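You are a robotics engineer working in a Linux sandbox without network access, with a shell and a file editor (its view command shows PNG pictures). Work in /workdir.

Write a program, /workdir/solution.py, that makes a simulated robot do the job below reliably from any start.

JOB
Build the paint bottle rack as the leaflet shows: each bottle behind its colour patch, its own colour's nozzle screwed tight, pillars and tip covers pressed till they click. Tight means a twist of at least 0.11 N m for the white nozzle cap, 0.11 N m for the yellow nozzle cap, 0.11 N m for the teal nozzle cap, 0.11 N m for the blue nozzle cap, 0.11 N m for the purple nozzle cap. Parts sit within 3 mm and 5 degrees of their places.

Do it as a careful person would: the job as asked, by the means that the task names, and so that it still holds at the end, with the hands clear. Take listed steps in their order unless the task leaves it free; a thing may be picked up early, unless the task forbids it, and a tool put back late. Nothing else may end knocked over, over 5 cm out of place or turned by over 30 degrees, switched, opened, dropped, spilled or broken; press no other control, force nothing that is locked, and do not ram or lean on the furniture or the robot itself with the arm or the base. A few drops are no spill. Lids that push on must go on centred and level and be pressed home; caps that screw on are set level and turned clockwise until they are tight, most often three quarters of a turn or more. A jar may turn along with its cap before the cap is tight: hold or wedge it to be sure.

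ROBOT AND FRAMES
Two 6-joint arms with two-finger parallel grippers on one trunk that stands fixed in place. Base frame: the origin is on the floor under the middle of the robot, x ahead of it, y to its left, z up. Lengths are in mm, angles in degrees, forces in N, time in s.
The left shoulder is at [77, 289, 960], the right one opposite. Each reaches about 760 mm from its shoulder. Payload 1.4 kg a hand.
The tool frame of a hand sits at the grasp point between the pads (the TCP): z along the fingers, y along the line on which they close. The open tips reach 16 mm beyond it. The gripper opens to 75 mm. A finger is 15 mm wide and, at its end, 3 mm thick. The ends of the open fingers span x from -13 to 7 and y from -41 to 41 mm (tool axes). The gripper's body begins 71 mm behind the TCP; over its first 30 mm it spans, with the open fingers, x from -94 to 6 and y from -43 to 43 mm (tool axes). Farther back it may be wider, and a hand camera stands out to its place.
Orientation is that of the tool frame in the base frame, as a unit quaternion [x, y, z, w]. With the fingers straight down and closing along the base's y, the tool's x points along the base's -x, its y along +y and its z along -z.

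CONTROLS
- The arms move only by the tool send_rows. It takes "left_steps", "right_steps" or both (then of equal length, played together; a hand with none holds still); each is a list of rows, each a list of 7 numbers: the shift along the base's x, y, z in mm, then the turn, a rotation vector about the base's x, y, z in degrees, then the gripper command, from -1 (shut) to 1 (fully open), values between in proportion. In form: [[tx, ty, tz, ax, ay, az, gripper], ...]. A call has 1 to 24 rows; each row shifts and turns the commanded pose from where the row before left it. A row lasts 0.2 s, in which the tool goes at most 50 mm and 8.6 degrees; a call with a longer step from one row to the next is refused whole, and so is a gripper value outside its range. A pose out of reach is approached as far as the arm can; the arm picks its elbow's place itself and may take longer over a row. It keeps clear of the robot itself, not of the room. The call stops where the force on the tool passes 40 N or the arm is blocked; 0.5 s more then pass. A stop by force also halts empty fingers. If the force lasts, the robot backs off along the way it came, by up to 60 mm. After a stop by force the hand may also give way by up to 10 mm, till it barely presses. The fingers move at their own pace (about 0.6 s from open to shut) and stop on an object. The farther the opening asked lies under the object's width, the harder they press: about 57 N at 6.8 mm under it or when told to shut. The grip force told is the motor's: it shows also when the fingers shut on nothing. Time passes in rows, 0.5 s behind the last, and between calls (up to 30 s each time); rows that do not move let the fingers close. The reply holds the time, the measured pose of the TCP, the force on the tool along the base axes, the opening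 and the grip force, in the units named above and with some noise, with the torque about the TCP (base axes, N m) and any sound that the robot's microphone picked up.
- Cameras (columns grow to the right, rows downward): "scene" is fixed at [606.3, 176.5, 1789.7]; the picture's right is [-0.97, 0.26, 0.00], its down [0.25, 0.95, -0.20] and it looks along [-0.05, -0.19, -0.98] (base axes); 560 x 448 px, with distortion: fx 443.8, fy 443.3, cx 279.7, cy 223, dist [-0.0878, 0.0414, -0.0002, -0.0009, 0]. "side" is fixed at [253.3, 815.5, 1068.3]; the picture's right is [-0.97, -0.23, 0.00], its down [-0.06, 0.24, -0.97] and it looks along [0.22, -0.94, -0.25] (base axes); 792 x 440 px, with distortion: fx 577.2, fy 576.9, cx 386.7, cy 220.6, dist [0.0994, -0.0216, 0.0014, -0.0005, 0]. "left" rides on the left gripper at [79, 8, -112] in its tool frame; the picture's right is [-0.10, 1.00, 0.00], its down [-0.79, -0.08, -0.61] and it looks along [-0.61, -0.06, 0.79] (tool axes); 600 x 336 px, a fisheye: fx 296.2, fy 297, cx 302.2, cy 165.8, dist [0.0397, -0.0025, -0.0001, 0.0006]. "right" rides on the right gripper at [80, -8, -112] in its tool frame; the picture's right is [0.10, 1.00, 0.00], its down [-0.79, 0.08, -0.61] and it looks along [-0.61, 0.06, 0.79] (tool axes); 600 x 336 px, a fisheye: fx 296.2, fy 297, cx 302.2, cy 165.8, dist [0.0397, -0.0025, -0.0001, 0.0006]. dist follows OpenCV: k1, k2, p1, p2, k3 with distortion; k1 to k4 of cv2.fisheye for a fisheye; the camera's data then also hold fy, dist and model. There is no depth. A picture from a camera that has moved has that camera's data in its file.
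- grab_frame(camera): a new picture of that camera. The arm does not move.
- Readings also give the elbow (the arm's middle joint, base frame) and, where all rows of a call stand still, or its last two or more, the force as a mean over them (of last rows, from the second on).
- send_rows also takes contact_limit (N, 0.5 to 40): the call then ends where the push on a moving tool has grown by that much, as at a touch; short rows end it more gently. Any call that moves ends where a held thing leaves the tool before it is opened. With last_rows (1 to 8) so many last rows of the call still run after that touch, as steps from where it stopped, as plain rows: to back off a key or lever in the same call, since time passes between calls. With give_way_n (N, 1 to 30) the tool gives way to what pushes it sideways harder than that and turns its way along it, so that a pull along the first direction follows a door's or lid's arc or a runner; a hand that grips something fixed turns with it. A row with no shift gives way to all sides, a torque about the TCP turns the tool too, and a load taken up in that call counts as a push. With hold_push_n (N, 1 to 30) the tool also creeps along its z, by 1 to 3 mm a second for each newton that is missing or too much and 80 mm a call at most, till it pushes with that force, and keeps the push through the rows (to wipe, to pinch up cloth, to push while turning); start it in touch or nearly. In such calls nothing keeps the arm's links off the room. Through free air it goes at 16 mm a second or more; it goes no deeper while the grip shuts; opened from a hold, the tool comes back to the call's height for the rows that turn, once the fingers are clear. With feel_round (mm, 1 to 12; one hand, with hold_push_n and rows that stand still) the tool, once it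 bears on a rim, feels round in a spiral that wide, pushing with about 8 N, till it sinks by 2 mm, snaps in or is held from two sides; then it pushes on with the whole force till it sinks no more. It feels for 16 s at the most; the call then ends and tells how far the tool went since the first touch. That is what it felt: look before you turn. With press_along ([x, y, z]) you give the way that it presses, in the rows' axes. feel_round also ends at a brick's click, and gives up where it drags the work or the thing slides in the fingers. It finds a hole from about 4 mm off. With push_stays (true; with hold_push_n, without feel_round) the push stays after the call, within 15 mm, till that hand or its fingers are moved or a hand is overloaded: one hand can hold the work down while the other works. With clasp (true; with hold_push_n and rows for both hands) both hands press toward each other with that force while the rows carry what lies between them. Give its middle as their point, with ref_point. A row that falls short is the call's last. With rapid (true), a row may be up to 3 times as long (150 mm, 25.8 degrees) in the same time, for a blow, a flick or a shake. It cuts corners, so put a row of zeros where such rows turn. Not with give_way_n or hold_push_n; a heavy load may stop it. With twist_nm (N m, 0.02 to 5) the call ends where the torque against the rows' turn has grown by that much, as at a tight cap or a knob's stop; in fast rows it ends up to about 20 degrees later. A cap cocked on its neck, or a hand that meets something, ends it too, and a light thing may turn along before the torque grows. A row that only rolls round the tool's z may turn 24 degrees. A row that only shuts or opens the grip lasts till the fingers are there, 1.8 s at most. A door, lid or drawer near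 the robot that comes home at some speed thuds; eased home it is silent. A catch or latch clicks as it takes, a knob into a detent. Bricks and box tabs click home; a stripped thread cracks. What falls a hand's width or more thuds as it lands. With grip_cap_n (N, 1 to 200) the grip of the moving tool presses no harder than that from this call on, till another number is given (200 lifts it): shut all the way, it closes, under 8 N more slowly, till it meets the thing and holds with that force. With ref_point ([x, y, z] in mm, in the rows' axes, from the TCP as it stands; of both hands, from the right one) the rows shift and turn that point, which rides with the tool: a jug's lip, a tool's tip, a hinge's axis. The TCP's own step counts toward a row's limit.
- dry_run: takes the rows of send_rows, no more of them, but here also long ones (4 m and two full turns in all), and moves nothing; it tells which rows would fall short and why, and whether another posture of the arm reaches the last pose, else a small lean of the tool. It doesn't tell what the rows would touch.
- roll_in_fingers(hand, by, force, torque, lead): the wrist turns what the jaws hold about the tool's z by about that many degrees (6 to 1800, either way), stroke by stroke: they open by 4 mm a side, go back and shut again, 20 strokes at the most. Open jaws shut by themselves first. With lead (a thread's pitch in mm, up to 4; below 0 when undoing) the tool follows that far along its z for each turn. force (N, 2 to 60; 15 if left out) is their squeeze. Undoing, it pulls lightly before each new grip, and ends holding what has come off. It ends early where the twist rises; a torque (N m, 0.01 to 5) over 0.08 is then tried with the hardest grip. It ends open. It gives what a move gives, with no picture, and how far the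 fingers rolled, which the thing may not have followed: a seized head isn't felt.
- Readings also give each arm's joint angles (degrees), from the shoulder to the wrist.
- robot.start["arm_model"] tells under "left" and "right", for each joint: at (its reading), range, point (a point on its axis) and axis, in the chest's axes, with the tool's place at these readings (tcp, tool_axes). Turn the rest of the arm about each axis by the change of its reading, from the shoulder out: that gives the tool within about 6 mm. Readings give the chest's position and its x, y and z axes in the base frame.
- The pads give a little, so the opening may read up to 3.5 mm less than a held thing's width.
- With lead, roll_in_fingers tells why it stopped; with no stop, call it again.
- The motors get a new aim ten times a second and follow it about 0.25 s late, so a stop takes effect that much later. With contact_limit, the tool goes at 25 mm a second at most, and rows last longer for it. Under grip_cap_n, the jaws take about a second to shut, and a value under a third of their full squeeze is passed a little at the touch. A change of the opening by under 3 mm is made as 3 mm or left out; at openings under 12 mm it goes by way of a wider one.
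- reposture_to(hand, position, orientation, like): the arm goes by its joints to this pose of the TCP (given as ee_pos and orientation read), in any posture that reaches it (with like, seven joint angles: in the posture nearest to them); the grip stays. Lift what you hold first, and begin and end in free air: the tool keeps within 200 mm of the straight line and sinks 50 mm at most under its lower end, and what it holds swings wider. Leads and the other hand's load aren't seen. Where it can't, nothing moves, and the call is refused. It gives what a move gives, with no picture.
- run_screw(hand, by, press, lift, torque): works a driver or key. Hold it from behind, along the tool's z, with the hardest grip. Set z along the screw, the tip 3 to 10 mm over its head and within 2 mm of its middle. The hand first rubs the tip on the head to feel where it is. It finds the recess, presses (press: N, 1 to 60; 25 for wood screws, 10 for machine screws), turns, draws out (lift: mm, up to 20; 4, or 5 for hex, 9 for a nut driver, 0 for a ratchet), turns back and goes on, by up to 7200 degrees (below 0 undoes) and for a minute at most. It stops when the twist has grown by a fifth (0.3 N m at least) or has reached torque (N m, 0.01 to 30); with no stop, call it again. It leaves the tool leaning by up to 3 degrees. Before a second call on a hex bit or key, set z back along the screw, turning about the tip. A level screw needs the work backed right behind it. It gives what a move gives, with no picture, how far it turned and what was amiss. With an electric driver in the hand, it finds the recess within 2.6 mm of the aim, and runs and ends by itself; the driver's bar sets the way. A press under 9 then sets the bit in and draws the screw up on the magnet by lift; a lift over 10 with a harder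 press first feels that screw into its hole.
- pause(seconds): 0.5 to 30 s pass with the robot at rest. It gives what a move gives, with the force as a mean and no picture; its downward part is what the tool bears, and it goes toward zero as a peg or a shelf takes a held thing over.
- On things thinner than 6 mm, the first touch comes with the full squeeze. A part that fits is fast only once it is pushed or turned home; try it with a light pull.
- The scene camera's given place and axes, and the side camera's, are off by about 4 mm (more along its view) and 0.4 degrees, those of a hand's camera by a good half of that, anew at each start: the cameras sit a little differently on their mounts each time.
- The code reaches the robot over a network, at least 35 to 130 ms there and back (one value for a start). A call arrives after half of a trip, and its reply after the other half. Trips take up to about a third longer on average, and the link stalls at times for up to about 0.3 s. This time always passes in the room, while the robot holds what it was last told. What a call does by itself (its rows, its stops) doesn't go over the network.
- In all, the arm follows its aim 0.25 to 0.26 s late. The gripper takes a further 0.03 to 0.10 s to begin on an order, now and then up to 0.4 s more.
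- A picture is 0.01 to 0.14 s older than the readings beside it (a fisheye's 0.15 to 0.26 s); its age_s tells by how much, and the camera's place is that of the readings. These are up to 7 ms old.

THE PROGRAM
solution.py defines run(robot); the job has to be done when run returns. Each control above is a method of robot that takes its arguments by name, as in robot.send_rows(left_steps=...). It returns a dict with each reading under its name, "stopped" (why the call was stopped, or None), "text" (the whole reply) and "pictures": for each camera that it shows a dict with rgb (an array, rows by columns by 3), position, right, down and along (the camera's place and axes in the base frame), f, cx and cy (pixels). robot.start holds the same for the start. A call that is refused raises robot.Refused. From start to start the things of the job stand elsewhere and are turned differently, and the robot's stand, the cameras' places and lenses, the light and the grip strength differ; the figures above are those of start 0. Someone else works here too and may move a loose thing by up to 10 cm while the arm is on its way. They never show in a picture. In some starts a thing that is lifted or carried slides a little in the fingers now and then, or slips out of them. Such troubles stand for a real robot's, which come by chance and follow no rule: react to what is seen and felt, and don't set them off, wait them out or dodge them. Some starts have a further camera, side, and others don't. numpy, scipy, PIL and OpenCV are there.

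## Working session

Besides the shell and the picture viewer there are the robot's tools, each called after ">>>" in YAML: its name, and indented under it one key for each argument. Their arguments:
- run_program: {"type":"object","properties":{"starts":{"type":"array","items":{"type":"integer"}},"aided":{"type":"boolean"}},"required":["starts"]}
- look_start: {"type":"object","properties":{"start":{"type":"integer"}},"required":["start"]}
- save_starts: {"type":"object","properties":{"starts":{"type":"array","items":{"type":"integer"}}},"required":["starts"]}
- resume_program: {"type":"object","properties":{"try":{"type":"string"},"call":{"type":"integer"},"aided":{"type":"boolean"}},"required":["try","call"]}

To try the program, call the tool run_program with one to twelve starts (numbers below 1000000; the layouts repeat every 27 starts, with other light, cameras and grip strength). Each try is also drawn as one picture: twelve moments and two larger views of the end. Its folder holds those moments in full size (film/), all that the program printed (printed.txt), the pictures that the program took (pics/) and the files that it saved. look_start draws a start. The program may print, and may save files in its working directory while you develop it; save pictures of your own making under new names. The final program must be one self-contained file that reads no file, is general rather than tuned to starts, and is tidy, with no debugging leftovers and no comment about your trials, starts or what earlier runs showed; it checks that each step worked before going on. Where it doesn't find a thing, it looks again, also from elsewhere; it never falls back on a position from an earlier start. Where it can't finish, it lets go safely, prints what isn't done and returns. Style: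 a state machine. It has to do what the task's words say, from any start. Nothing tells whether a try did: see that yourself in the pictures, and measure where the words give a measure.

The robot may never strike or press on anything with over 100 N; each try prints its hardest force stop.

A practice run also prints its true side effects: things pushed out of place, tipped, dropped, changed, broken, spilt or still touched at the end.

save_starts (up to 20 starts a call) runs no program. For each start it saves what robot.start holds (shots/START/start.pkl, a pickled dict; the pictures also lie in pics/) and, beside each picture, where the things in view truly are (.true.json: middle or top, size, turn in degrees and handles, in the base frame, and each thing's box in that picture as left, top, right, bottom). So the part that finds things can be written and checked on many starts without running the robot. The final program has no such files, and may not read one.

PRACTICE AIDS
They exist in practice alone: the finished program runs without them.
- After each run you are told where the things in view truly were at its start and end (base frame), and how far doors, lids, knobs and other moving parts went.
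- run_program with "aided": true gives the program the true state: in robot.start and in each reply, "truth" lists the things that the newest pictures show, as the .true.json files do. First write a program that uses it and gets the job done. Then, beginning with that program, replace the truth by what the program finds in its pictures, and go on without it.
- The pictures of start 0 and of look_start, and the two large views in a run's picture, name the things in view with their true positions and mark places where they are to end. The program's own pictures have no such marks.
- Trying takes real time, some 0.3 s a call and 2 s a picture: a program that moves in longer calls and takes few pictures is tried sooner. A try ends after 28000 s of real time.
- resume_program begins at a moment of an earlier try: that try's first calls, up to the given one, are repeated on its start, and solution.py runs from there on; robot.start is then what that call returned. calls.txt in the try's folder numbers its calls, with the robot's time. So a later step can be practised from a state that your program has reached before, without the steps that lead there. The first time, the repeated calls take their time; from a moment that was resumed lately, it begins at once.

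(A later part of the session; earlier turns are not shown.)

```bash
cd /workdir/dev/src; cat e_parts.py f_sight.py
```

```text
COLOURS = ("white", "yellow", "teal", "blue", "purple")
PAINT = {"white": (200, 200, 200), "yellow": (195, 165, 30), "teal": (25, 145, 155), "blue": (45, 90, 175),
         "purple": (95, 65, 160), "dark": (55, 55, 62)}
TINTS = COLOURS + ("dark", "wood", "pale", "bare", "hollow")
ANY, SKIP = np.zeros(3), np.full(3, np.nan)
LIGHTER = unit([1, 1, 1])
X, Y = np.eye(3)[:2]

BASE_TOP = 742.6
SLOTS = dict(zip(COLOURS, (120.0, 60.0, 0.0, -60.0, -120.0)))
STUDS = [np.array([x, y, 0.0]) for x in (18, -18) for y in (161, -161)]
PILLAR_BODY = 42.0
DECK_THICK = 8.0


def leaving(colour):
    """The step in colour on leaving a part of this colour for a light background."""
    step = np.array([200, 195, 185]) - PAINT[colour]
    return ANY if colour == "white" else unit(step - 0.8 * step.mean())


class Shape:
    """The edges and colours that a thing shows and the room that it takes, in its own frame.

    A ridge is a row of: point, direction, the normals of the faces on both sides, the way across,
    rounding, and the colour steps expected where it is an outline and where both faces show.
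    A flank is a row of: point on an upright axis, radius, slope and the expected colour step.
    A spot is a row of: point on the surface, its normal and the number of its tint.
    """

    def __init__(self, solids):
        self.solids = solids
        self.ridges, self.flanks, self.spots = np.zeros((0, 22)), np.zeros((0, 8)), np.zeros((0, 7))

    def add_spots(self, tint, xs, ys, zs, normal=UP, copies=1):
        """A grid of spots, and copies of it turned evenly about the upright axis."""
        points = np.array(list(itertools.product(xs, ys, zs)), float)
        for R in about(2, np.arange(copies) * 360 / copies):
            rest = np.tile(np.r_[R @ unit(normal), TINTS.index(tint)], (len(points), 1))
            self.spots = np.vstack([self.spots, np.hstack([points @ R.T, rest])])
        return self

    def add_ridges(self, points, along, face, other, across, rounding=0.0, outline=SKIP, crease=SKIP):
        columns = [np.broadcast_to(c, points.shape) for c in (points, along, face, other, across, outline, crease)]
        self.ridges = np.vstack([self.ridges, np.hstack(columns + [np.full((len(points), 1), rounding)])])

    def add_line(self, a, b, spacing, *faces, **steps):
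        a, b = np.array(a, float), np.array(b, float)
        count = max(2, int(np.linalg.norm(b - a) / spacing))
        self.add_ridges(a + np.outer((np.arange(count) + 0.5) / count, b - a), unit(b - a), *faces, **steps)

    def add_rectangle(self, centre, half, spacing, wall=1, face=UP, trim=1.0, **steps):
        """A level outline: of a block (wall 1), of a hole (wall -1) or of a print (wall 0)."""
        for out, along in ((X, Y), (-X, Y), (Y, X), (-Y, X)):
            middle, end = centre + out * np.r_[half, 0], along * (np.r_[half, 0] - trim)
            self.add_line(middle - end, middle + end, spacing, face, wall * out if wall else face, (wall or 1) * out, **steps)
        return self

    def add_circle(self, centre, radius, face, other, **steps):
        """Faces are given as (outward, upward) normals."""
        frames = about(2, np.arange(0, 360, 360 / int(10 + 2 * radius)))
        face, other = (frames @ unit([f[0], 0, f[1]]) for f in (face, other))
        self.add_ridges(centre + radius * frames[:, :, 0], frames[:, :, 1], face, other, other - face, **steps)

    def add_turned(self, profile, step, centre=np.zeros(3)):
        """A body of revolution from (radius, height) points, bottom first."""
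        points = np.array([(0, profile[0][1])] + list(profile) + [(0, profile[-1][1])], float)
        runs = np.diff(points, axis=0)
        normals = unit(runs[:, ::-1] * [1, -1])
        for i, (radius, z) in enumerate(points[1:-1]):
            if runs[i, 0] * runs[i + 1, 1] - runs[i, 1] * runs[i + 1, 0] > 0:
                self.add_circle(centre + z * UP, radius, normals[i], normals[i + 1], outline=step)
        for start, run in zip(points, runs):
            count = int(round(run[1] / 2))
            for t in (np.arange(count) + 0.5) / max(count, 1):
                radius, z = start + t * run
                self.flanks = np.vstack([self.flanks, np.r_[centre + z * UP, radius, -run[0] / run[1], step]])
        return self

    def add_hollow(self, radius):
        """The dark opening in the underside of a round part."""
        self.add_circle(np.zeros(3), radius, (0, -1), (0, -1), crease=LIGHTER)
        self.ridges[-int(10 + 2 * radius):, 12:15] = unit(self.ridges[-int(10 + 2 * radius):, :3])
        return self.add_spots("hollow", [0.5 * radius], [0], [0], -UP, 8)

    def at(self, pose):
        """The same shape, without its flanks, as part of another frame."""
        shape = Shape([solid.at(pose) for solid in self.solids])
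        ways = self.ridges[:, 3:15].reshape(-1, 4, 3) @ pose.R.T
        shape.ridges = np.hstack([pose(self.ridges[:, :3]), ways.reshape(-1, 12), self.ridges[:, 15:]])
        shape.spots = np.hstack([pose(self.spots[:, :3]), self.spots[:, 3:6] @ pose.R.T, self.spots[:, 6:]])
        return shape

    def edges(self, eye):
        """Points, directions, outward ways and colour steps of the edges that show from the eye."""
        point, along, face, other, across, outline, crease, rounding = np.split(self.ridges, range(3, 22, 3), 1)
        sight = unit(eye - point)
        front, other_front = (face * sight).sum(1) > 0.02, (other * sight).sum(1) > 0.02
        normal = unit(np.cross(along, sight))
        is_outline = (front != other_front)[:, None]
        normal *= np.sign((normal * np.where(is_outline, face + other, across)).sum(1, keepdims=True))
        step = np.where(is_outline, outline, crease)
        rows = [np.hstack([point + rounding * normal, along, normal, step])[(front | other_front) & ~np.isnan(step[:, 0])]]
        centre, radius, slope, step = np.split(self.flanks, (3, 4, 5), 1)
        sight = eye - centre
        cosine = (radius - slope * sight[:, 2:]) / (np.hypot(sight[:, :1], sight[:, 1:2]) + 1e-6)
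        level = unit(sight * [1, 1, 0])
        for side in (-1, 1):
            out = cosine * level + side * np.sqrt(np.maximum(1 - cosine ** 2, 0)) * np.cross(UP, level)
            rows.append(np.hstack([centre + radius * out, unit(UP - slope * out), out, step])[abs(cosine[:, 0]) < 0.98])
        rows = np.vstack(rows)
        for solid in self.solids:
            rows = rows[~solid.hides(rows[:, :3], eye, -0.3)]
        return np.split(rows, (3, 6, 9), 1)


def base_shape():
    shape = Shape([box(-54.7, 39.4, -177, 177, TABLE - BASE_TOP, -0.6)] + [cylinder(3.6, 0, 10, *stud[:2]) for stud in STUDS])
    shape.add_rectangle([-7.65, 0, -2.1], [45.55, 175.55], 5, rounding=2.1, outline=ANY)
    for colour in COLOURS[1:]:
        shape.add_rectangle([-42.85, 1.0013 * SLOTS[colour] + 0.15, -0.2], [8.4, 26.07], 3.5, wall=0, crease=leaving(colour))
        shape.add_spots(colour, [-48, -38], SLOTS[colour] + np.linspace(-22, 22, 4), [0])
    for stud in STUDS:
        shape.add_turned([(3.88, 0), (3.88, 9.93), (2.48, 11.7)], ANY, stud)
    return shape


def deck_shape():
    bars = [box(-29, 29, y + 21.3, y + 38.7, 0, DECK_THICK) for y in (-120, -60, 0, 60)]
    rails = [box(x - 3.85, x + 3.85, -174, 174, 0, DECK_THICK) for x in (-25.15, 25.15)]
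    shape = Shape(bars + rails + [box(-29, 29, y - 16.35, y + 16.35, 0, DECK_THICK) for y in (-157.65, 157.65)])
    top = DECK_THICK * UP
    shape.add_rectangle(top, [28.85, 174.1], 6, outline=unit([-0.5, 0, 1]), crease=-LIGHTER)
    for y in SLOTS.values():
        shape.add_rectangle(top + y * Y, [21.35, 21.35], 6, wall=-1, trim=2, crease=-LIGHTER)
    for stud in STUDS:
        shape.add_circle(top + stud, 4.6, (0, 1), (-1, 0), crease=-LIGHTER)
    shape.add_spots("wood", [-25, 25], range(-120, 121, 30), [DECK_THICK])
    return shape.add_spots("wood", [-10, 10], [26, 34, 86, 94, 147, 158, 169], [DECK_THICK], copies=2)


def pillar_shape():
    shape = Shape([cylinder(8.85, 0, PILLAR_BODY), cylinder(3.92, PILLAR_BODY, 52.3)])
    shape.add_spots("dark", [7.5], [0], np.linspace(2, 40, 5), X, 10).add_spots("dark", [2], [0], [45, 48, 51], X, 5)
    return shape.add_turned([(8.85, 0), (8.85, PILLAR_BODY), (3.92, PILLAR_BODY), (3.92, 51.85), (2.05, 53.8)], LIGHTER)


def cap_shape(colour):
    shape = Shape([cylinder(15.3, 0, 16.6), cylinder(3, 16.1, 40.7)])
    shape.add_spots(colour, [14], [0], [2, 8, 15], X, 14).add_spots(colour, [10], [0], [17], UP, 8)
    shape.add_spots(colour, [1.5], [0], [23, 29, 34, 39], X, 5).add_hollow(12.3)
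    profile = [(15.3, 0), (15.3, 16.1), (14, 17.9), (5.7, 17.9), (3.27, 30.3), (2.8, 39.7), (1.2, 42.5)]
    return shape.add_turned(profile, leaving(colour))


def cover_shape(colour):
    shape = Shape([cylinder(6.7, 0, 17.8)])
    shape.add_spots(colour, [5.6], [0], np.linspace(1.3, 17, 4), X, 10).add_spots(colour, [3], [0], [18.2], UP, 8).add_hollow(5.0)
    return shape.add_turned([(6.7, 0), (6.7, 17.3), (4.6, 19.2)], leaving(colour))


def bottle_shape(colour):
    """A square bottle with rounded corners and a coloured label all round it."""
    half, rounding, shoulder = 19.5, 4.9, 86
    shape = Shape([box(-18.3, 18.3, -18.3, 18.3, 0, shoulder + 3), cylinder(11.65, shoulder, 108.8)])
    for a, b in ((X, Y), (Y, -X), (-X, -Y), (-Y, X)):
        corner = (half - rounding) * (a + b)
        shape.add_line(corner + 3 * UP, corner + shoulder * UP, 4, a, b, b - a, rounding=rounding, outline=ANY)
        if colour != "white":
            for z, way in ((78.3, UP), (2.5, -UP)):
                middle, end = half * a + z * UP, (half - rounding - 1) * b
                shape.add_line(middle - end, middle + end, 3, a, a, way, crease=leaving(colour))
    shape.add_rectangle(3.6 * UP, [half - 3.6] * 2, 3, face=-UP, trim=4, rounding=3.6, outline=ANY)
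    shape.add_spots("pale" if colour == "white" else colour, [19], [-14, 0, 14], [7, 20, 74], X, 4)
    shape.add_spots("pale", [18], [-13, 0, 13], [87], [1, 0, 1], 4)
    return shape.add_turned([(11.65, 95.8), (11.65, 108.8)], ANY)


def leaflet_shape():
    """The sheet on its stand, known by its outline and by the dark picture of the rack from above."""
    half = 206.6
    face = Shape([box(0, 262, -half, half, -6, 0)])
    face.add_rectangle([131, 0, 0], [131, half], 20, wall=0, crease=ANY)
    face.add_rectangle([56.4, -146.3, 0], [12.1, 45.6], 4, wall=0, crease=LIGHTER)
    face.add_spots("bare", [48, 64], np.linspace(-186, -104, 9), [0]).add_spots("pale", [37, 75], np.linspace(-186, -104, 5), [0])
    face.add_spots("pale", [48, 56, 64], [-201, -196], [0]).add_spots("pale", [12], np.linspace(-200, 200, 9), [0])
    face.add_spots("bare", [12, 24, 36], [-213, 213], [0]).add_spots("pale", [24, 36], [-201, 201], [0])
    shape = face.at(Pose([0, 0, 3.9], about(1, -54.8)))
    shape.solids += [box(8, 40, -half, half, 0, 14), box(40, 125, -half, half, 0, 60)]
    return shape


def fingers_shape():
    """The outline of the open fingers as the hand's camera sees it."""
    shape = Shape([])
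    for side in (Y, -Y):
        outer = np.array([[4.5, 41.55, 14], [6.5, 42.4, -2], [6.5, 47.3, -21]]) * (X + side + UP)
        for a, b in zip(outer, outer[1:]):
            shape.add_line(a, b, 1.5, X, X, side, crease=LIGHTER)
        shape.add_line([-4, 0, 15] + 37.1 * side, [-27, 0, -8] + 38 * side, 2, -side, -side, -X, crease=LIGHTER)
        shape.add_line([5.2, 0, 16] + 38.2 * side, [5.2, 0, 16] + 39.2 * side, 0.2, X, X, UP, crease=LIGHTER)
    return shape
HUES = {  # direction and half-width in degrees, and least strength, of a colour's difference from the table's
    "yellow": (277, 14, 0.3), "teal": (170, 18, 0.25), "blue": (121, 14, 0.3), "purple": (77, 19, 0.2), "wood": (316, 24, 0.085)}
NOISE = np.random.default_rng(0).normal(size=(1500, 6))


def ramp(value, low, high):
    return np.clip((value - low) / (high - low), 0, 1)


class View:
    """A picture, the frame from which it was taken, and the part of it that the arms leave free."""

    def __init__(self, picture, number, frame, arms, hulls):
        self.rgb = picture["rgb"].astype(np.float32)
        self.focal = np.array([picture["f"], picture["fy"]])
        self.centre = np.array([picture["cx"], picture["cy"]])
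        self.distortion, self.is_fisheye = picture["dist"], picture["model"] == "fisheye"
        self.number, self.frame, self.arms = number, frame, arms
        free = np.pad(np.ones(np.array(self.rgb.shape[:2]) - 2, np.uint8), 1)
        for corners in hulls:
            self.blank(free, corners)
        self.room = cv2.distanceTransform(free, cv2.DIST_L2, 3)
        self.glare = cv2.erode((self.rgb.min(2) > 243).astype(np.uint8), np.ones((3, 3)))
        self.gradient = np.dstack(np.gradient(cv2.GaussianBlur(np.log(self.rgb[..., 2] + 30), (0, 0), 1.0)))
        self.mask_out([])
        self.tints = self.find_tints()

    @property
    def pose(self):
        return self.frame.pose

    def pixels(self, local):
        """Where points in the camera's frame show."""
        across = np.hypot(local[..., :1], local[..., 1:2]) + 1e-9
        angle = np.arctan2(across, local[..., 2:])
        if self.is_fisheye:
            bent = angle * np.polyval([*self.distortion[::-1], 1], np.minimum(angle, 1.5) ** 2)
        else:
            flat = np.tan(np.minimum(angle, 0.9))
            bent = flat * np.polyval([*self.distortion[1::-1], 1], flat ** 2)
        return local[..., :2] / across * bent * self.focal + self.centre

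    def project(self, points):
        return self.pixels(self.pose.inv()(points))

    def blank(self, mask, local):
        cv2.fillConvexPoly(mask, cv2.convexHull(self.pixels(local).round().astype(np.int32)), 0)

    def mask_out(self, solids):
        """Leave what these solids cover out of the tally of tints."""
        mask, back = (self.room > 2.5).astype(np.uint8), self.pose.inv()
        for solid in solids + self.arms:
            corners = back(solid.corners())
            if corners[:, 2].min() > 10:
                self.blank(mask, corners)
        self.open = cv2.erode(mask, np.ones((3, 3)))

    def sample(self, image, pixels):
        return cv2.remap(image, pixels.astype(np.float32), None, cv2.INTER_LINEAR)

    def find_tints(self):
        """For each pixel and tint, how well they agree; colours are taken relative to the table's."""
        logs = np.log(cv2.GaussianBlur(self.rgb, (0, 0), 0.7) + 6)
        at = self.project(np.mgrid[280:620:10, -300:300:10, TABLE:TABLE + 1].reshape(3, -1).T)[None]
        samples = self.sample(logs, at)[0, self.sample(self.open, at)[0] > 0]
        if len(samples) < 50:
            samples = logs[self.open > 0][::20]
        light = samples[samples[:, 1] >= np.percentile(samples[:, 1], 30)]
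        warmth = light[:, 0] - light[:, 2]
        ground = np.median(light[warmth >= np.percentile(warmth, 40)], 0)
        red, green, blue = cv2.split(logs - ground)
        strength, hue = cv2.cartToPolar(red - green, blue - green, angleInDegrees=True)
        tints = {name: ramp(abs(hue - way), width + 5, width - 3) * ramp(strength, 0.7 * least, 1.3 * least)
                 for name, (way, width, least) in HUES.items()}
        coolness = blue - red - 0.12 * green
        tints["dark"] = ramp(coolness, 0.1, 0.25) * ramp(coolness + 0.4 * green, 0.35, 0.2) * ramp(abs(hue - 118), 45, 30)
        coded = np.clip(128 + 300 * coolness * self.open, 0, 255).astype(np.uint8)
        light = ramp(green - 1.5 * coolness, -0.95, -0.7) * ramp(strength, 0.36, 0.26)
        cooler = coolness - (cv2.medianBlur(coded, 61) - 128.0) / 300
        shaded = np.log(cv2.medianBlur(self.rgb[..., 1].astype(np.uint8), 61) + 6.0) - logs[..., 1]
        shading = np.maximum(ramp(abs(shaded), 0.06, 0.2), ramp(cv2.blur(np.linalg.norm(self.gradient, axis=2), (5, 5)), 0.008, 0.025))
        tints["white"] = np.maximum(light * np.maximum(ramp(cooler, 0.02, 0.08), 0.6 * shading), 0.2 * self.glare)
        tints["hollow"] = ramp(shaded, 0.5, 0.9)
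        tints["pale"] = ramp(coolness, 0.04, 0.12) * light
        tints["bare"] = 1 - tints["pale"]
        return (255 * np.stack([tints[name] for name in TINTS])).astype(np.uint8)

    def agreement(self, spots, poses):
        """For an array of poses of a shape: how many of its spots show their tint, and how many show at all."""
        local = self.pose.inv() @ poses
        facing = (unit(local.inv().p[:, None] - spots[:, :3]) * spots[:, 3:6]).sum(-1) > 0.15
        facing |= ~spots[:, 3:6].any(1)
        at = np.clip(self.pixels(local(spots[:, :3])).round(), 0, np.array(self.room.shape[::-1]) - 1).astype(int)
        shown = facing * self.open[at[..., 1], at[..., 0]].astype(np.float32)
        return (shown * self.tints[spots[:, 6].astype(int), at[..., 1], at[..., 0]]).sum(1) / 255, shown.sum(1)

    def crispness(self, shape, poses):
        """For nearby poses of one orientation: how many points of the shape's edges lie on edges, and how many show at all."""
        local = self.pose.inv() @ poses
        middle = local[len(local.p) // 2]
        points, along = (a[::2] for a in shape.edges(middle.inv().p)[:2])
        tangent = unit(self.pixels(middle(points + along)) - self.pixels(middle(points)))
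        at = self.pixels(local(points))
        gradient, shown = self.sample(self.gradient, at), self.sample(self.open, at)
        across = np.maximum(abs((gradient * tangent * [1, -1]).sum(-1)) - abs((gradient * tangent[:, ::-1]).sum(-1)), 0)
        return (shown * across / (across + 0.015)).sum(1), shown.sum(1, dtype=float)

    def unhidden(self, points, solids, margin=1.0):
        free = np.ones(len(points), bool)
        if len(points):
            middle = points.mean(0)
            size, sight = np.linalg.norm(points - middle, axis=1).max(), self.pose.p - middle
            for solid in solids + self.arms:
                offset = solid.pose.p - middle
                aside = offset - sight * np.clip(offset @ sight / (sight @ sight), 0, 1)
                if aside @ aside < (size + solid.size + margin) ** 2:
                    free &= ~solid.hides(points, self.pose.p, margin)
        return free


def hand_hulls(opening):
    """Corners of convex pieces that fill what a hand's camera sees of the hand, in tool axes."""
    hulls = [[[x, y, z] for x in (-94, 9) for y in np.linspace(-46, 46, 7) for z in (-62, -88)]]
    for side, pair in itertools.product((-1, 1), zip(FINGER, np.vstack([FINGER[1:], [-88, -92, 26]]))):
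        hulls.append([[x, side * (opening / 2 + y), z] for z, back, thick in pair for x in (back, FINGER_EDGE) for y in (0, thick)])
    return hulls


def likeness(views, spots, poses, doubt=3.0):
    """The share of a shape's spots that show their tint in the pictures, for an array of poses."""
    agreeing, shown = np.sum([view.agreement(spots, poses) for view in views], 0)
    return (agreeing + 0.2 * doubt) / (shown + doubt)


def crispness(views, shape, poses):
    crisp, shown = np.sum([view.crispness(shape, poses) for view in views], 0)
    return crisp / (shown + 10)


def hunt(score, mean, root, count, rounds=4):
    """Search by sampling for the best score under a unit normal prior."""
    for i in range(rounds):
        trials = np.vstack([mean, mean + np.roll(NOISE[:count], i, 1) @ root.T])
        best = trials[np.argsort(0.5 * (trials ** 2).sum(1) - score(trials))[:24]]
        mean, root = best[:12].mean(0), np.linalg.cholesky(1.5 * np.cov(best.T) + 1e-8 * np.eye(6))
    return best[0]


class Edges:
    """The edges that a shape should show in a picture, and the steps in colour that lie across them."""

    def __init__(self, view, shape, pose, solids, reach, is_own=False):
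        local = view.pose.inv() @ pose
        points, along, out, steps = shape.edges(local.inv().p)
        room = view.room + 5 if is_own else view.room
        at = view.pixels(local(points))
        keep = (view.sample(room, at[None])[0] > 3) & (view.sample(view.glare, at[None])[0] == 0) if len(at) else np.zeros(0, bool)
        keep[keep] = view.unhidden(pose(points[keep]), solids)
        points, along, out, steps, self.at = (a[keep] for a in (points, along, out, steps, at))
        moves = np.stack([view.pixels(local(points + 0.1 * e)) - self.at for e in np.eye(3)], 1) / 0.1
        tangent = unit(np.einsum("nk,nkc->nc", along, moves))
        self.normal = tangent[:, ::-1] * [-1, 1]
        self.normal *= np.sign(np.einsum("nk,nkc,nc->n", out, moves, self.normal))[:, None]
        gradient = np.einsum("nkc,nc->nk", moves, self.normal)
        self.slope = np.hstack([gradient, np.radians(np.cross(points, gradient))])
        offsets = np.arange(-reach - 1.5, reach + 1.6, 0.5)
        self.strength = np.zeros((0, len(offsets) - 4))
        if len(points):
            grid = self.at[:, None] + offsets[:, None] * self.normal[:, None]
            profile = sum(view.sample(view.rgb, grid + t * tangent[:, None]) for t in (-1, 0, 1)) / 3
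            rise = profile[:, 4:] + profile[:, 3:-1] - profile[:, 1:-3] - profile[:, :-4]
            strength = np.where(steps.any(1)[:, None], np.einsum("nkc,nc->nk", rise, steps), np.linalg.norm(rise, axis=2))
            self.strength = np.maximum(strength, 0) * (view.sample(room, grid[:, 2:-2]) > 2)


class Match:
    """Lays a shape on its colours and edges in some pictures, near where it is expected.

    The covariance is that of steps of the shape's frame from there; the solids may hide it. The support
    is the share of its edges that were found; the merit allows for those that a wide search finds by chance.
    """

    def __init__(self, views, shape, pose, covariance, solids, is_own=False):
        values, vectors = np.linalg.eigh(covariance)
        root = vectors * np.sqrt(np.maximum(values, 0))

        def edges_at(point, reach):
            self.pose = pose @ stepped(root @ point)
            self.edges = [Edges(view, shape, self.pose, solids, reach, is_own) for view in views]
            return np.vstack([e.slope for e in self.edges]), np.vstack([e.strength for e in self.edges])

        point = np.zeros(6)
        slope, strength = edges_at(point, 8)
        self.expected, self.count, self.support, self.merit = len(slope), 0, 0.0, 0.0
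        if self.expected < 8:
            return
        self.blur = np.sqrt(((slope @ root) ** 2).sum(1).mean())
        if self.blur > 2.5 and len(shape.spots):
            point = hunt(lambda trials: 30 * likeness(views, shape.spots, pose @ stepped(trials @ root.T)),
                         point, 1.3 * np.eye(6), 1500 if self.blur > 10 else 150)
            slope, strength = edges_at(point, 8)
        if self.blur > 0.7 and len(slope):
            evidence, start, A = strength / (strength.max(1, keepdims=True) + 25), point, slope @ root

            def score(trials):
                index = np.clip(2 * (trials - start) @ A.T + 17.5, 0, 34).astype(int)
                return 25 * evidence[np.arange(len(slope)), index].mean(1)

            point = hunt(score, point, np.linalg.cholesky(np.linalg.inv(np.eye(6) + A.T @ A / (9 * len(A)))), 400)
        for reach in (2.5, 1.5, 1.5):
            slope, strength = edges_at(point, reach)
            point = self.settle(point, root, slope, strength, reach)
        self.step = root @ point
        self.pose = pose @ stepped(self.step)
        if self.count >= 10 and point @ point < 20:
            self.merit = self.support - 0.025 * min(self.blur, 4)

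    def settle(self, point, root, slope, strength, reach):
        """Least squares on the nearest clear edges; blur and glare may make the whole outline swell or shrink a little."""
        before, peak, after = strength[:, :-2], strength[:, 1:-1], strength[:, 2:]
        offsets = np.arange(-reach, reach + 0.1, 0.5)
        valid = (peak >= before) & (peak >= after) & (peak > 16)
        index = np.arange(len(peak)), (valid * np.sqrt(peak) * np.exp(-0.5 * (offsets / reach) ** 2)).argmax(1)
        self.shift = offsets[index[1]] + 0.25 * (before - after)[index] / ((before + after - 2 * peak)[index] - 1e-6)
        self.found = valid[index]
        slope = np.c_[slope, np.full(len(slope), 0.3)][self.found]
        shift = self.shift[self.found] + slope[:, :6] @ root @ point
        A, x = np.c_[slope[:, :6] @ root, slope[:, 6]], np.r_[point, 0]
        for scale in np.geomspace(reach / 1.5, reach / 3.5, 5):
            weight = 8 / np.sqrt(len(A) + 4) / (1 + ((shift - A @ x) / scale) ** 2)
            x = np.linalg.solve(A.T @ (weight[:, None] * A) + np.eye(7), A.T @ (weight * shift))
        information, pull = slope.T @ (weight[:, None] * slope), slope.T @ (weight * shift)
        share = information[:6, 6] / (information[6, 6] + 1)
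        self.information, self.pull = information[:6, :6] - np.outer(share, information[6, :6]), pull[:6] - share * pull[6]
        self.expected, self.count = len(peak), int((abs(shift - A @ x) < 0.8).sum())
        self.support = self.count / max(self.expected, 1)
        return x[:6]
```

```bash
cd /workdir/dev/src; cat g_kinds.py gg_table.py
```

```text
TIP = np.array([1.25, 0.0, 11.0])


class Kind:
    """A sort of part: its shape and size, the turn after which it looks the same (0 if round), and how it may rest.

    The rests give the height of its middle for each tilt: standing (0), lying (about 90) or on its head (180).
    """

    def __init__(self, name, shape, radius, length, period, swivel, rests, level=TABLE):
        self.name, self.shape, self.radius, self.length = name, shape, radius, length
        self.period, self.rests, self.level = period, rests, level
        self.sliding = np.array([1, 1, 0.02, 0.02, 0.02, swivel])
        self.middle = UP * length / 2

    def resting(self, x, y, yaw, tilt, level=None):
        x, y, yaw = np.broadcast_arrays(x, y, yaw)
        R = about(2, yaw) @ about(1, tilt)
        return Pose(np.stack([x, y, np.full(x.shape, (level or self.level) + self.rests[tilt])], -1) - R @ self.middle, R)

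    def settled(self, pose):
        """The resting pose that is most like this one."""
        tilt = min(self.rests, key=lambda tilt: abs(tilt - angle_between(pose.R[:, 2], UP)))
        return self.resting(*pose(self.middle)[:2], heading(pose.R[:, 2 if tilt % 180 else 0]), tilt)


BASE = Kind("base", base_shape, 48.0, 0.0, 360, 0.4, {0: 0.0}, BASE_TOP)
LEAFLET = Kind("leaflet", leaflet_shape, 60.0, 0.0, 360, 0.4, {0: 0.0})
DECK = Kind("deck", deck_shape, 8.7, DECK_THICK, 180, 0.4, {0: DECK_THICK / 2}, TABLE + 14)
PILLAR = Kind("pillar", pillar_shape, 8.85, 53.8, 0, 2.5, {0: 26.9, 90: 8.85})
BOTTLE = Kind("bottle", bottle_shape, 19.5, 108.8, 90, 2.5, {0: 54.4, 90: 19.5})
CAP = Kind("cap", cap_shape, 15.3, 42.5, 0, 2.5, {0: 21.25, 90: 15.3, 117.5: 10.9})
COVER = Kind("cover", cover_shape, 6.7, 19.2, 0, 3.0, {0: 9.6, 90: 6.7, 180: 9.6})


class Thing(Frame):
    """One part. It rests in the room, or rides on a hand or on the part that it is fitted to."""

    def __init__(self, belief, kind, colour=None):
        super().__init__(belief, Pose())
        self.kind, self.colour = kind, colour
        self.shape = kind.shape(colour) if colour else kind.shape()
        self.known = False
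        self.missed_since, self.seen_in = 0, 0  # numbers of pictures

    def __str__(self):
        return f"{self.colour} {self.kind.name}" if self.colour else self.kind.name

    @property
    def centre(self):
        return self.pose(self.kind.middle)

    def leeway(self):
        """The covariance of the steps by which the part may have moved unnoticed, to be scaled as needed."""
        if isinstance(self.parent, ArmModel):
            return scatter(self.pose, [1, 0.1, 1, 0.3, 3, 0.3], self.parent.pose @ Pose(TIP))
        if self.parent is None:
            return scatter(self.pose, self.kind.sliding, Pose(self.centre))
        return scatter(self.pose, [0.5, 0.5, 0.5, *self.kind.sliding[5] * np.array([0.25, 0.25, 0.5])], Pose(self.pose.p))

    def loosen(self, scale):
        self.belief.covariance[self.slot, self.slot] += scale ** 2 * self.leeway()

    def put(self, pose, scale, parent=None):
        """Believe the part to be about at this pose."""
        self.parent, self.known, self.missed_since = parent, True, None
        self.local = pose if parent is None else parent.pose.inv() @ pose
        self.restart(scale ** 2 * self.leeway())

    def solids(self):
        pose = self.pose
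        return [solid.at(pose) for solid in self.shape.solids]

    def corners(self):
        """Points that stand for the part in checks of clearance, in its own frame."""
        return np.vstack([solid.corners() for solid in self.shape.solids])
TRUNK = box(-200, 140, -420, 420, 0, 900)
DECK_REST = [box(-25, 25, -170, 170, -14, 0)] + [box(-42, 42, y - 12, y + 12, -14, 0) for y in (-93, 93)]
SEARCH_AREA = np.mgrid[200:860:4, -500:500:4].astype(float)


def best_views(views, point):
    """Up to six of the pictures that show a place from near by."""
    def worth(view):
        at = view.project(point + 12 * NOISE[:20, :3] * [1, 1, 0.3])
        return view.sample(view.open, at[None]).mean() * view.focal[0] / np.linalg.norm(view.pose.p - point)

    return sorted(views, key=worth)[-6:]


class Table:
    """Everything known about the things on the table, and the recent pictures of them."""

    def __init__(self, belief):
        self.belief = belief
        self.base, self.leaflet, self.deck = (Thing(belief, kind) for kind in (BASE, LEAFLET, DECK))
        self.things = [self.base, self.leaflet, self.deck]
        for kind, colours in ((BOTTLE, COLOURS[::-1]), (PILLAR, [None] * 4), (CAP, COLOURS[::-1]), (COVER, COLOURS[::-1])):
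            self.things += [Thing(belief, kind, colour) for colour in colours]
        self.deck_rest, self.ground = [], []
        self.views, self.view_count = [], 0
        self.viewpoints = [Frame(belief, Pose()) for _ in range(18)]

    def of(self, kind, colour=None):
        return [thing for thing in self.things if thing.kind is kind and colour in (None, thing.colour)]

    def solids(self, *without):
        return self.deck_rest + [solid for thing in self.things if thing.known and thing not in without for solid in thing.solids()]

    def obstacles(self, *without):
        """What an arm has to keep clear of, with room for the tall things that have not been found yet."""
        solids = self.solids(*without) + [TRUNK]
        if not self.ground:
            solids.append(box(140, 900, -600, 600, 0, TABLE + 112))
        if self.base.known and not self.leaflet.known:
            solids.append(box(0, 25, -320, 320, 0, 275).at(self.base.pose @ Pose([62, 0, TABLE - BASE_TOP], about(1, 33))))
        return solids

    def free_spots(self, thing):
        """Clear places on the table among those where parts have stood, the roomiest first."""
        hull = cv2.convexHull(np.float32(self.ground))
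        grid = np.mgrid[200:700:15, -420:420:15].reshape(2, -1).T.astype(float)
        grid = grid[[cv2.pointPolygonTest(hull, tuple(point), True) > 20 for point in grid]]
        points = np.c_[grid, np.full(len(grid), TABLE + 10)]
        room = gaps(points[:, None], self.solids(thing), 60.0)
        distance = np.min([np.linalg.norm(grid - shoulder(hand)[:2], axis=1) for hand in SIDE], 0)
        score = np.where(room > 28 + thing.kind.radius / 2, room - 0.1 * abs(distance - 400) - 0.04 * abs(grid[:, 1]), -np.inf)
        while score.max() > -np.inf:
            spot = grid[score.argmax()]
            score[np.linalg.norm(grid - spot, axis=1) < 70] = -np.inf
            yield spot

    def add_view(self, picture, camera, arms, hulls=()):
        frame = self.viewpoints[self.view_count % len(self.viewpoints)]
        frame.take_after(camera)
        self.view_count += 1
        self.views = [view for view in self.views if view.frame is not frame] + [View(picture, self.view_count, frame, arms, hulls)]
        return self.views[-1]

    def lose(self, thing):
        """Forget where a part is; only the latest picture and later ones count in the search for it."""
        thing.take_after(thing)
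        thing.known, thing.missed_since = False, thing.missed_since or self.view_count

    def measure(self, thing, view, solids):
        """Take in what a picture shows of a known part; tells whether it is there, or None if the picture cannot tell."""
        def match_with(leeway):
            covariance = self.belief.between(thing, view.frame) + leeway ** 2 * thing.leeway()
            return Match([view], thing.shape, thing.pose, covariance, solids)

        match, leeway = match_with(0), 0
        if match.expected < 12:
            return None
        for wider in (3, 7) if isinstance(thing.parent, ArmModel) else (3,):
            other = match_with(wider) if match.merit < 0.7 else match
            if other.merit > max(0.55, match.merit + 0.08):
                match, leeway = other, wider
        for attempt in range(3):
            if match.merit < 0.5:
                break
            thing.loosen(leeway * (attempt == 0))
            settled = match.blur < 6 or attempt == 2 or np.linalg.norm(match.step[3:]) < 0.7
            self.belief.update(thing, view.frame, match.information, match.pull, settled)
            if settled:
                return True
            match = match_with(0)
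        view.mask_out(solids)
        agreeing, shown = view.agreement(thing.shape.spots, thing.pose[None])
        return False if match.support < 0.5 and agreeing[0] < 0.3 * (shown[0] - 8) else None

    def observe(self, view):
        """Measure all known parts in a picture, the large ones first; tells which are there and which are clearly not."""
        solids = {thing: thing.solids() for thing in self.things if thing.known}
        verdicts = {True: [], False: [], None: []}
        for thing in solids:
            if thing is not self.leaflet:
                thing.loosen(0.15 if thing.parent is None else 0.05)
                others = [solid for other in solids if other is not thing for solid in solids[other]]
                verdicts[self.measure(thing, view, self.deck_rest + others)].append(thing)
        for thing in verdicts[True]:
            thing.missed_since, thing.seen_in = None, view.number
        return verdicts[True], verdicts[False]

    def find_base(self, view):
        """Find the base with an arm whose errors are not known yet."""
        base = self.base
        poses, = next(self.guesses(base, [view]))
        pose = poses[likeness([view], base.shape.spots, poses, 8).argmax()]
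        match = Match([view], base.shape, pose, scatter(pose, [6, 6, 20, 3, 3, 2], pose), [])
        if match.support > 0.6 and match.count > 60:
            base.put(pose, 25)
            self.belief.update(base, view.frame, match.information, match.pull, False)

    def peaks(self, thing, views):
        """Places on the table over which the pictures show a part's colour, as a blob of its size."""
        kind, score = thing.kind, -1.0
        tint = int(thing.shape.spots[0, 6])
        for height in {min(kind.radius, kind.length / 2), kind.length / 2}:
            points = np.stack([*SEARCH_AREA, np.full(SEARCH_AREA[0].shape, TABLE + height)], -1)
            tinted, shown = 0.0, 0.6
            for view in views:
                at = view.project(points)
                tinted, shown = tinted + view.sample(view.tints[tint] * view.open, at) / 255, shown + view.sample(view.open, at)
            size = 0.2 * kind.radius + 0.4
            (xx, xy), (_, yy) = map(np.gradient, np.gradient(cv2.GaussianBlur(tinted / shown, (0, 0), size)))
            score = np.maximum(score, size ** 2 * (-xx - yy - 0.8 * np.hypot(xx - yy, 2 * xy)))
        for _ in range(8):
            spot = SEARCH_AREA.reshape(2, -1)[:, score.argmax()]
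            if score.max() < 0.02:
                break
            score[np.hypot(*(SEARCH_AREA - spot[:, None, None])) < 8 + kind.radius] = 0
            yield spot

    def guesses(self, thing, views):
        """For each likely place of a part, some arrays of poses in which it may rest there."""
        kind = thing.kind
        if kind is LEAFLET:
            behind = kind.resting(*lattice(range(55, 115, 5), range(-140, 141, 4), range(-6, 7, 2)), 0)
            yield [self.base.pose.shifted(-BASE_TOP * UP) @ behind]
        elif kind in (BASE, DECK):
            yield [kind.resting(*lattice(range(200, 760, 6), range(-220, 221, 12), range(-10, 11, 5)), 0)]
        else:
            offsets = np.linspace(-1, 1, 13) * min(18, 4 + kind.length / 4)
            for x, y in self.peaks(thing, views):
                yield [kind.resting(*lattice(x + offsets, y + offsets), yaw, tilt)
                       for tilt in kind.rests for yaw in range(0, 360 if tilt % 180 else max(kind.period, 1), 15)]

    def rate(self, thing, pose, spread, views, solids):
        """Match a part closely near a resting pose; tells how well it fits, and where."""
        covariance = scatter(pose, spread * thing.kind.sliding, Pose(pose(thing.kind.middle)))
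        match = Match(views, thing.shape, pose, covariance, solids)
        alike = likeness(views, thing.shape.spots, match.pose[None])[0]
        if thing is not self.deck and gaps(match.pose(thing.shape.solids[0].pose.p)[None, None], solids)[0] < 0.7 * min(thing.kind.radius, 8):
            return 0.0, pose
        return match.count / (match.expected + 12) + 0.3 * (alike - 0.65) - 0.08 * (pose.R[2, 2] < -0.3), match.pose

    def either_way(self, thing, pose, views, solids):
        """Rate a round part as it is and turned end for end."""
        middle = pose(thing.shape.solids[0].pose.p)
        ways = [pose, pose.turned(turn(180 * pose.R[:, 1]), middle)]
        ways = [way for way in ways if round(angle_between(way.R[:, 2], UP) / 90) * 90 in thing.kind.rests]
        return [self.rate(thing, way, 1.5, views, solids) for way in ways]

    def candidates(self, thing, arrays, recent, solids):
        """The likeliest poses at one place: how well each fits, the pose, and the pictures used."""
        shape, is_large = thing.shape, len(arrays) == 1
        views = recent if is_large else best_views(recent, arrays[0].p.mean(0))[-4:]
        likeliest = []
        for poses in arrays:
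            score = likeness(views, shape.spots, poses, 3.0 * len(views)) + (0 if is_large else 1.5 * crispness(views, shape, poses))
            likeliest.append((score.max(), poses[score.argmax()]))
        likeliest.sort(key=lambda entry: -entry[0])
        for score, pose in likeliest[:3]:
            if score > 0.85 * likeliest[0][0]:
                views = best_views(recent, pose.p)
                yield *self.rate(thing, pose, 5 if is_large else 2.5, views, solids), views

    def search(self, thing, least=0.5):
        """Look for a part in the pictures taken since it was missed; tells whether it was found."""
        solids = self.solids(thing)
        recent = [view for view in self.views if view.number >= thing.missed_since]
        for view in recent:
            view.mask_out(solids)
        found = [(0.0, None, [])]
        for arrays in self.guesses(thing, recent):
            found = sorted(found + list(self.candidates(thing, arrays, recent, solids)), key=lambda entry: -entry[0])
            if found[0][0] > 0.78:
                break
        score, pose, views = found[0]
        if views and thing.kind in (PILLAR, COVER):
            score, pose = max(self.either_way(thing, pose, views, solids), key=lambda entry: entry[0])
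        if score > least:
            thing.put(pose, 2)
            thing.seen_in = self.view_count
            for view in views:
                self.measure(thing, view, solids)
            if thing is self.deck and not self.deck_rest:
                self.deck_rest = [solid.at(thing.pose) for solid in DECK_REST]
        return score > least

    def search_all(self):
        """Look for all parts that are not known, taking the clearest finds first."""
        for _, group in itertools.groupby(self.things, lambda thing: thing.kind):
            group = list(group)
            for least in (0.68, 0.5) if len(group) > 1 else (0.45,):
                for thing in group:
                    if not thing.known:
                        self.search(thing, least)
```

```bash
cd /workdir/dev/src; cat h_plans.py
```

```text
PITCH_STEP = 7.5
HOVER = 45.0
LEG_COST = 7.0
STROKE_OPENING = 42.0


ASKEW = {  # skews against the part's axis, height on it, way by which the fingers stay short of that, width between them, cost
    CAP: [((0, 15, 165, 180), 8.5, 0, 34, 5), ((0, 15, 165, 180), 8.5, 5, 34, 7), ((30, 45, 60, 120, 135, 150), 8.5, 0, 37, 8),
          ((75, 90), 9, 12.5, 20, 8), ((75, 90), 9, 15, 20, 12), ((150, 165, 180), 33, 2, 10, 7)],
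    COVER: [((15, 165), 10, 0, 16, 6), ((30, 45, 135, 150), 10, 0, 18, 8), ((60, 120), 9.6, 0, 23, 8), ((75, 90, 105), 9.6, 0, 23, 6)]}


class Holds:
    """The ways to hold a kind of part, as poses of the tool in the part's frame.

    A way has a pitch (the hand's lean when the part stands), the height of the fingertips on the part, and
    the depth by which they reach past its axis. Fitting asks for a pitch in a certain range. A lying part
    that is hard to reach can also be taken askew, but only to be laid down elsewhere.
    """

    def __init__(self, kind, pitches, heights, depths, fitting, slack, rise, squeeze, weight, sides=(0,)):
        self.kind, self.slack, self.rise, self.squeeze, self.weight = kind, slack, rise, squeeze, weight
        self.spins = np.arange(0, 360, kind.period or 15)
        pitch, height, depth, side = lattice(np.arange(pitches[0], pitches[1] + 1, PITCH_STEP), heights, depths, sides)
        self.per_pitch, self.straight = len(heights) * len(depths) * len(sides), len(pitch)
        R = hand_rotation(0, pitch)
        points = np.stack([depth * np.sign(pitch + 0.1), side, height], -1)
        self.cost = 0.1 * abs(height - heights[0]) + 0.3 * abs(depth - depths[0])
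        low, best, high = fitting
        self.fitting_cost = np.where((low <= pitch) & (pitch <= high), ((pitch - best) / 12) ** 2, np.inf)
        self.openings = np.full(len(pitch), 2 * kind.radius + slack)
        for skews, height, short, width, cost in ASKEW.get(kind, []):
            skew, lean = lattice(np.unique(wrap(np.outer(skews, [1, -1]))), (30, 45, 51, 54, 56, 58))
            askew, each = about(0, skew) @ hand_rotation(0, 90 + lean), np.ones(len(skew))
            R, points = np.vstack([R, askew]), np.vstack([points, height * UP - short * askew[..., 2]])
            self.cost, self.fitting_cost = np.r_[self.cost, cost * each], np.r_[self.fitting_cost, np.inf * each]
            self.openings = np.r_[self.openings, (width + slack) * each]
        self.tools = Pose(points - R @ TIP, R)


HOLDS = {holds.kind: holds for holds in (
    Holds(PILLAR, (-135, 142), (23, 29), (3.5, 0), (22, 42, 60), 18, 30, 200, 0.1),
    Holds(DECK, (0, 60), (9.5,), (0,), (7, 35, 60), 20, 35, 200, 0.5, (-30, 30)),
    Holds(BOTTLE, (-135, 142), (68, 73), (0, -6), (15, 32, 70), 14, 68, 30, 1.0),
    Holds(CAP, (-135, 142), (8.5,), (3.5, 0), (37, 55, 75), 16, 30, 200, 0.05),
    Holds(COVER, (-135, 142), (10,), (1.5, -0.5, -2), (30, 48, 75), 18, 30, 200, 0.0))}


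def clearance(hand, q, tools, opening, solids, load=None, finger_worth=3):
    """Room round the hand, its load and the forearm for an array of tool poses.

    Close to a part that has just been seen, the room round the fingers counts several times over.
    """
    solids = [s for s in solids if s.distance(tools.p).min() < 330]
    fingers, body = finger_points(opening), body_balls(hand)
    if load is not None:
        fingers = np.vstack([fingers, load])
    groups = [(*link_balls(hand, q), 0, 1), (tools(body[:, :3]), body[:, 3], 4, 1), (tools(fingers), np.zeros(len(fingers)), 0, finger_worth)]
    room = np.min([worth * ((points[..., 2] - radii).min(-1) - TABLE) for points, radii, _, worth in groups], 0)
    for points, radii, margin, worth in groups:
        free = room > 0
        room[free] = np.minimum(room[free], worth * gaps(points[free], solids, 30.0 / worth, radii + margin))
    return room


def paced(hand, a, b):
    """Joint readings from a to b, one to a row, with a gentle start and end."""
    tools = forward(hand, np.linspace(a, b, 6))
    shifts, turns = np.diff(tools.p, axis=0), turn_of(tools.R[1:] @ tools.inv().R[:-1])
    count = int(max(np.linalg.norm(shifts, axis=1).max() / 8.4, np.linalg.norm(turns, axis=1).max() / 1.56, abs(b - a).max() / 8) + 2)
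    speeds = np.minimum(np.minimum(np.arange(count) + 1, count - np.arange(count)) * 0.45, 1)
    return a + np.outer(speeds.cumsum() / speeds.sum(), b - a)


def route(arm, goal, opening, solids, load=None):
    """Joint readings along a short and free way to a pose of the tool."""
    def stations(pose):
        inward = unit((shoulder(arm.hand) - pose.p) * [1, 1, 0])
        shifts = [up * UP + back * inward for up, back in ((40, 0), (80, 10), (130, 40), (180, 100), (20, 70), (90, 110))]
        return [[]] + [[q] for q in (arm.model.joints(pose.shifted(shift)) for shift in shifts) if freedom(q) > 1]

    def slack(path):
        path = np.vstack([arm.q, path])
        path = np.vstack([np.linspace(a, b, 3)[:2] for a, b in zip(path, path[1:])] + [path[-1]])
        tools = arm.model.tools(path)
        room = clearance(arm.hand, path, tools, opening, solids, load, 1)
        ends = [0.7 * room[i] - 1 + 0.2 * np.linalg.norm(tools.p - tools.p[i], axis=1) for i in (0, -1)]
        return (room - np.minimum(24, np.minimum(*ends))).min()

    end = arm.model.joints(goal)
    if joint_margin(end) < 1:
        raise Trouble("out of reach")
    high = arm.model.joints(Pose(shoulder(arm.hand) + [300, -60 * SIDE[arm.hand], 40], hand_rotation(0, 30)))
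    ways = [[arm.q] + a + via + b + [end] for a, via, b in itertools.product(stations(arm.pose), ([], [high]), stations(goal))]
    paths = sorted((np.vstack([paced(arm.hand, a, b) for a, b in zip(way, way[1:])]) for way in ways), key=len)
    best, best_slack = None, -8.0
    for path in paths:
        found = slack(path)
        if found > best_slack:
            best, best_slack = path, found
        if found >= 0:
            break
    if best is None:
        raise Trouble("no free way")
    return best


def viewpoint(arm, target, azimuth, lean, distance, solids):
    """A free pose of the tool, as near to the one asked as can be, from which the camera sees the target beside the fingers."""
    changes = np.array(lattice((0, -12, 12, -24, 24), (0, -8, 8, 16, 24, 36), (0, -35, 35, 70, 120)), float).T
    azimuth, lean, distance = ([azimuth, lean, distance] + changes).T
    R = hand_rotation(azimuth, lean)
    tools = Pose(target - hand_rotation(azimuth, lean + 24)[..., 2] * distance[:, None] - R @ arm.model.mount.p, R)
    q = arm.model.joints(tools)
    free = (freedom(q) > 6) & (clearance(arm.hand, q, tools, 75, solids, None, 1) >= 25)
    if not free.any():
        raise Trouble("no place to look from")
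    return tools[np.where(free, ((changes / [12, 8, 35]) ** 2).sum(1), np.inf).argmin()]


def pose_costs(arm, tools, opening, solids, rise, least_freedom=1.2, least_room=4.0):
    """Cost of each of an array of tool poses that are reached from above; infinite where one is not possible."""
    q = arm.model.joints(tools)
    free = np.minimum(freedom(q), freedom(arm.model.joints(tools.shifted(rise * UP))))
    costs, room = np.full(len(q), np.inf), np.full(len(q), 30.0)
    usable = (free > least_freedom) & (tools(np.array([[86, 0, -121], [-83, 0, -97]]))[..., 2].min(1) > TABLE + 13 + least_room)
    for height in (0, rise / 2, rise):
        if usable.any():
            found = clearance(arm.hand, q[usable], tools[usable].shifted(height * UP), opening, solids)
            room[usable] = np.minimum(room[usable], found)
            usable &= room > least_room
    costs[usable] = (12 / room[usable]) ** 2 + 10 / free[usable] + ((q[usable, 4] - 90) / 45) ** 2 + (q[usable, 5] / 120) ** 2
    return costs


def fitting_costs(arm, holds, tools, solids):
    """Fitting wants spare reach, and a wrist that is not bent sideways much."""
    costs = pose_costs(arm, tools, 2 * holds.kind.radius + holds.slack / 2, solids, holds.rise, 7.0)
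    return costs + ((arm.model.joints(tools)[:, 4] - 90) / 25) ** 2


class Options:
    """For each way to hold a part that rests in a pose: the best pose of one arm's tool, and its cost."""

    def __init__(self, arm, holds, pose, solids, fitting):
        is_lying = abs(pose.R[2, 2]) < 0.7
        spins = np.degrees(np.arctan2(pose.R[2, 1], pose.R[2, 0])) + np.array([0.0, 180.0]) if is_lying else holds.spins
        tools = (pose @ spin(spins))[:, None] @ holds.tools
        extra = holds.fitting_cost if fitting else holds.cost
        wanted = np.isfinite(extra) & (is_lying | (np.arange(len(extra)) < holds.straight)) & (tools.R[..., 2, 2] < -0.2)
        costs = np.full(wanted.shape, np.inf)
        if fitting:
            costs[wanted] = fitting_costs(arm, holds, tools[wanted], solids)
        else:
            for opening in np.unique(holds.openings[wanted.any(0)]):
                chosen = wanted & (holds.openings == opening)
                costs[chosen] = pose_costs(arm, tools[chosen], opening, solids, HOVER)
        self.costs = costs.min(0) + extra
        self.tools = tools[costs.argmin(0), np.arange(len(extra))]

    def allow_tipping(self, holds):
        """Let the part be set down one step of pitch off level, from where it tips into place."""
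        tipping = copy.deepcopy(self)
        for shift in (-holds.per_pitch, holds.per_pitch):
            own = np.arange(holds.straight)
            other = np.clip(own + shift, 0, holds.straight - 1)
            better = self.costs[other] + 2.5 < tipping.costs[own]
            own, other = own[better], other[better]
            tipping.costs[own], tipping.tools.p[own], tipping.tools.R[own] = self.costs[other] + 2.5, self.tools.p[other], self.tools.R[other]
        return tipping


class Leg:
    """One carry: the arm, how it takes the part, its tool's pose where it lets go, and the part's pose there."""

    def __init__(self, arm, hold, take, give, stop, cost):
        self.arm, self.hold, self.take, self.give, self.cost = arm, hold, take, give, cost
        self.goal, self.is_last = stop.pose, stop.is_last


class Stop:
    """A pose in which a part rests on its way, with each arm's options there and the best leg onward."""

    def __init__(self, arms, holds, pose, solids, is_last=False):
        self.pose, self.is_last = pose, is_last
        self.take = {arm: Options(arm, holds, pose, solids, is_last) for arm in arms}
        tips = not holds.kind.period and not is_last
        self.give = {arm: options.allow_tipping(holds) if tips else options for arm, options in self.take.items()}
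        self.leg, self.cost = None, 0.0 if is_last else np.inf

    def consider(self, other):
        for arm, options in self.take.items():
            costs = options.costs + other.give[arm].costs + other.cost + LEG_COST
            hold = costs.argmin()
            if costs[hold] < self.cost:
                self.cost = costs[hold]
                self.leg = Leg(arm, hold, options.tools[hold], other.give[arm].tools[hold], other, self.cost)


def plan_leg(arms, thing, goal, solids, spots, shunned):
    """The next leg of the cheapest way from where a part rests to the goal, by up to two stops on the table.

    Grasps like the shunned ones, which have failed, cost more.
    """
    kind, holds = thing.kind, HOLDS[thing.kind]
    start = Stop(arms, holds, thing.pose, solids)
    if not any(np.isfinite(options.costs).any() for options in start.take.values()):
        return None
    for options, failed in itertools.product(start.take.values(), shunned):
        options.costs += 6 * (np.degrees(Rotation.from_matrix(options.tools.R @ failed.R.T).magnitude()) < 12)
    end, stops = Stop(arms, holds, goal, solids, True), []
    start.consider(end)
    for count, spot in enumerate(itertools.islice(spots, 8)):
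        if start.cost < 2 * LEG_COST + 5 + 5 * count:
            break
        poses = [kind.resting(*spot, yaw, 0) for yaw in range(0, max(kind.period, 1), 15)]
        if thing.pose.R[2, 2] < 0.7:
            poses += [kind.resting(*spot, yaw, 90) for yaw in range(0, 360, 30)]
        new = [Stop(arms, holds, pose, solids) for pose in poses]
        stops += new
        for stop, other in itertools.chain(zip(new, itertools.repeat(end)), itertools.product(stops, stops), itertools.product([start], stops)):
            stop.consider(other)
    return start.leg


def resting_place(arm, thing, spots, wish, solids):
    """The pose of the tool, most like the one wished, in which a held part comes to rest on one of the spots."""
    kind = thing.kind
    azimuth, lean = lattice(heading(wish.R[:, 1]) - 90 + np.arange(-90, 91, 10), np.arange(-60, 76, 1.5))
    R = hand_rotation(azimuth, lean)
    parts = Pose(np.zeros((len(R), 3)), R) @ thing.local
    tilt = np.degrees(np.arccos(np.clip(parts.R[:, 2, 2], -1, 1)))
    off_level = abs(tilt[:, None] - list(kind.rests)).min(1)
    level = off_level < (4 if kind.period else 11)
    R, parts, off_level = R[level], parts[level], off_level[level]
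    lowest = parts(thing.corners())[..., 2].min(1)
    for spot in itertools.islice(spots, 8 * level.any()):
        tools = Pose(np.c_[spot - parts(kind.middle[None])[:, 0, :2], kind.level - lowest], R)
        costs = pose_costs(arm, tools, arm.opening + HOLDS[kind].slack / 2, solids, 30)
        costs += (off_level / 5) ** 2 + (np.degrees(Rotation.from_matrix(R @ wish.R.T).magnitude()) / 6) ** 1.5
        if np.isfinite(costs).any():
            return tools[costs.argmin()]
    raise Trouble(f"no place to set the {thing} down")


def stroke_plan(arms, cap, solids):
    """The arm, the lean and the azimuths of the longest free clockwise stroke round a cap."""
    best, azimuths = (0, None, None, None), np.arange(110.0, -111, -5)
    for arm, lean in itertools.product(arms, (52, 45, 58, 38, 65)):
        tools = stroke_tools(cap, azimuths, lean)
        q = arm.model.joints(tools)
        free = (freedom(q) > 5) & (abs(q[:, 4] - 90) < 60) & (clearance(arm.hand, q, tools, STROKE_OPENING, solids) > 12)
        runs = np.split(azimuths, np.nonzero(~free)[0])
        longest = max([runs[0]] + [run[1:] for run in runs[1:]], key=len)
        spare = max(len(longest) - 21, 0)
        longest = longest[spare // 2:][:21]
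        worth = len(longest) + 0.1 * spare - 0.15 * abs(lean - 52)
        if worth > best[0]:
            best = worth, arm, lean, longest
    if best[0] < 4:
        raise Trouble(f"no room to turn the {cap}")
    return best[1:]


def stroke_tools(cap, azimuths, lean):
    R = hand_rotation(azimuths, lean)
    return Pose(cap.pose(9 * UP) + 5.5 * about(2, azimuths)[..., 0] - R @ TIP, R)
```

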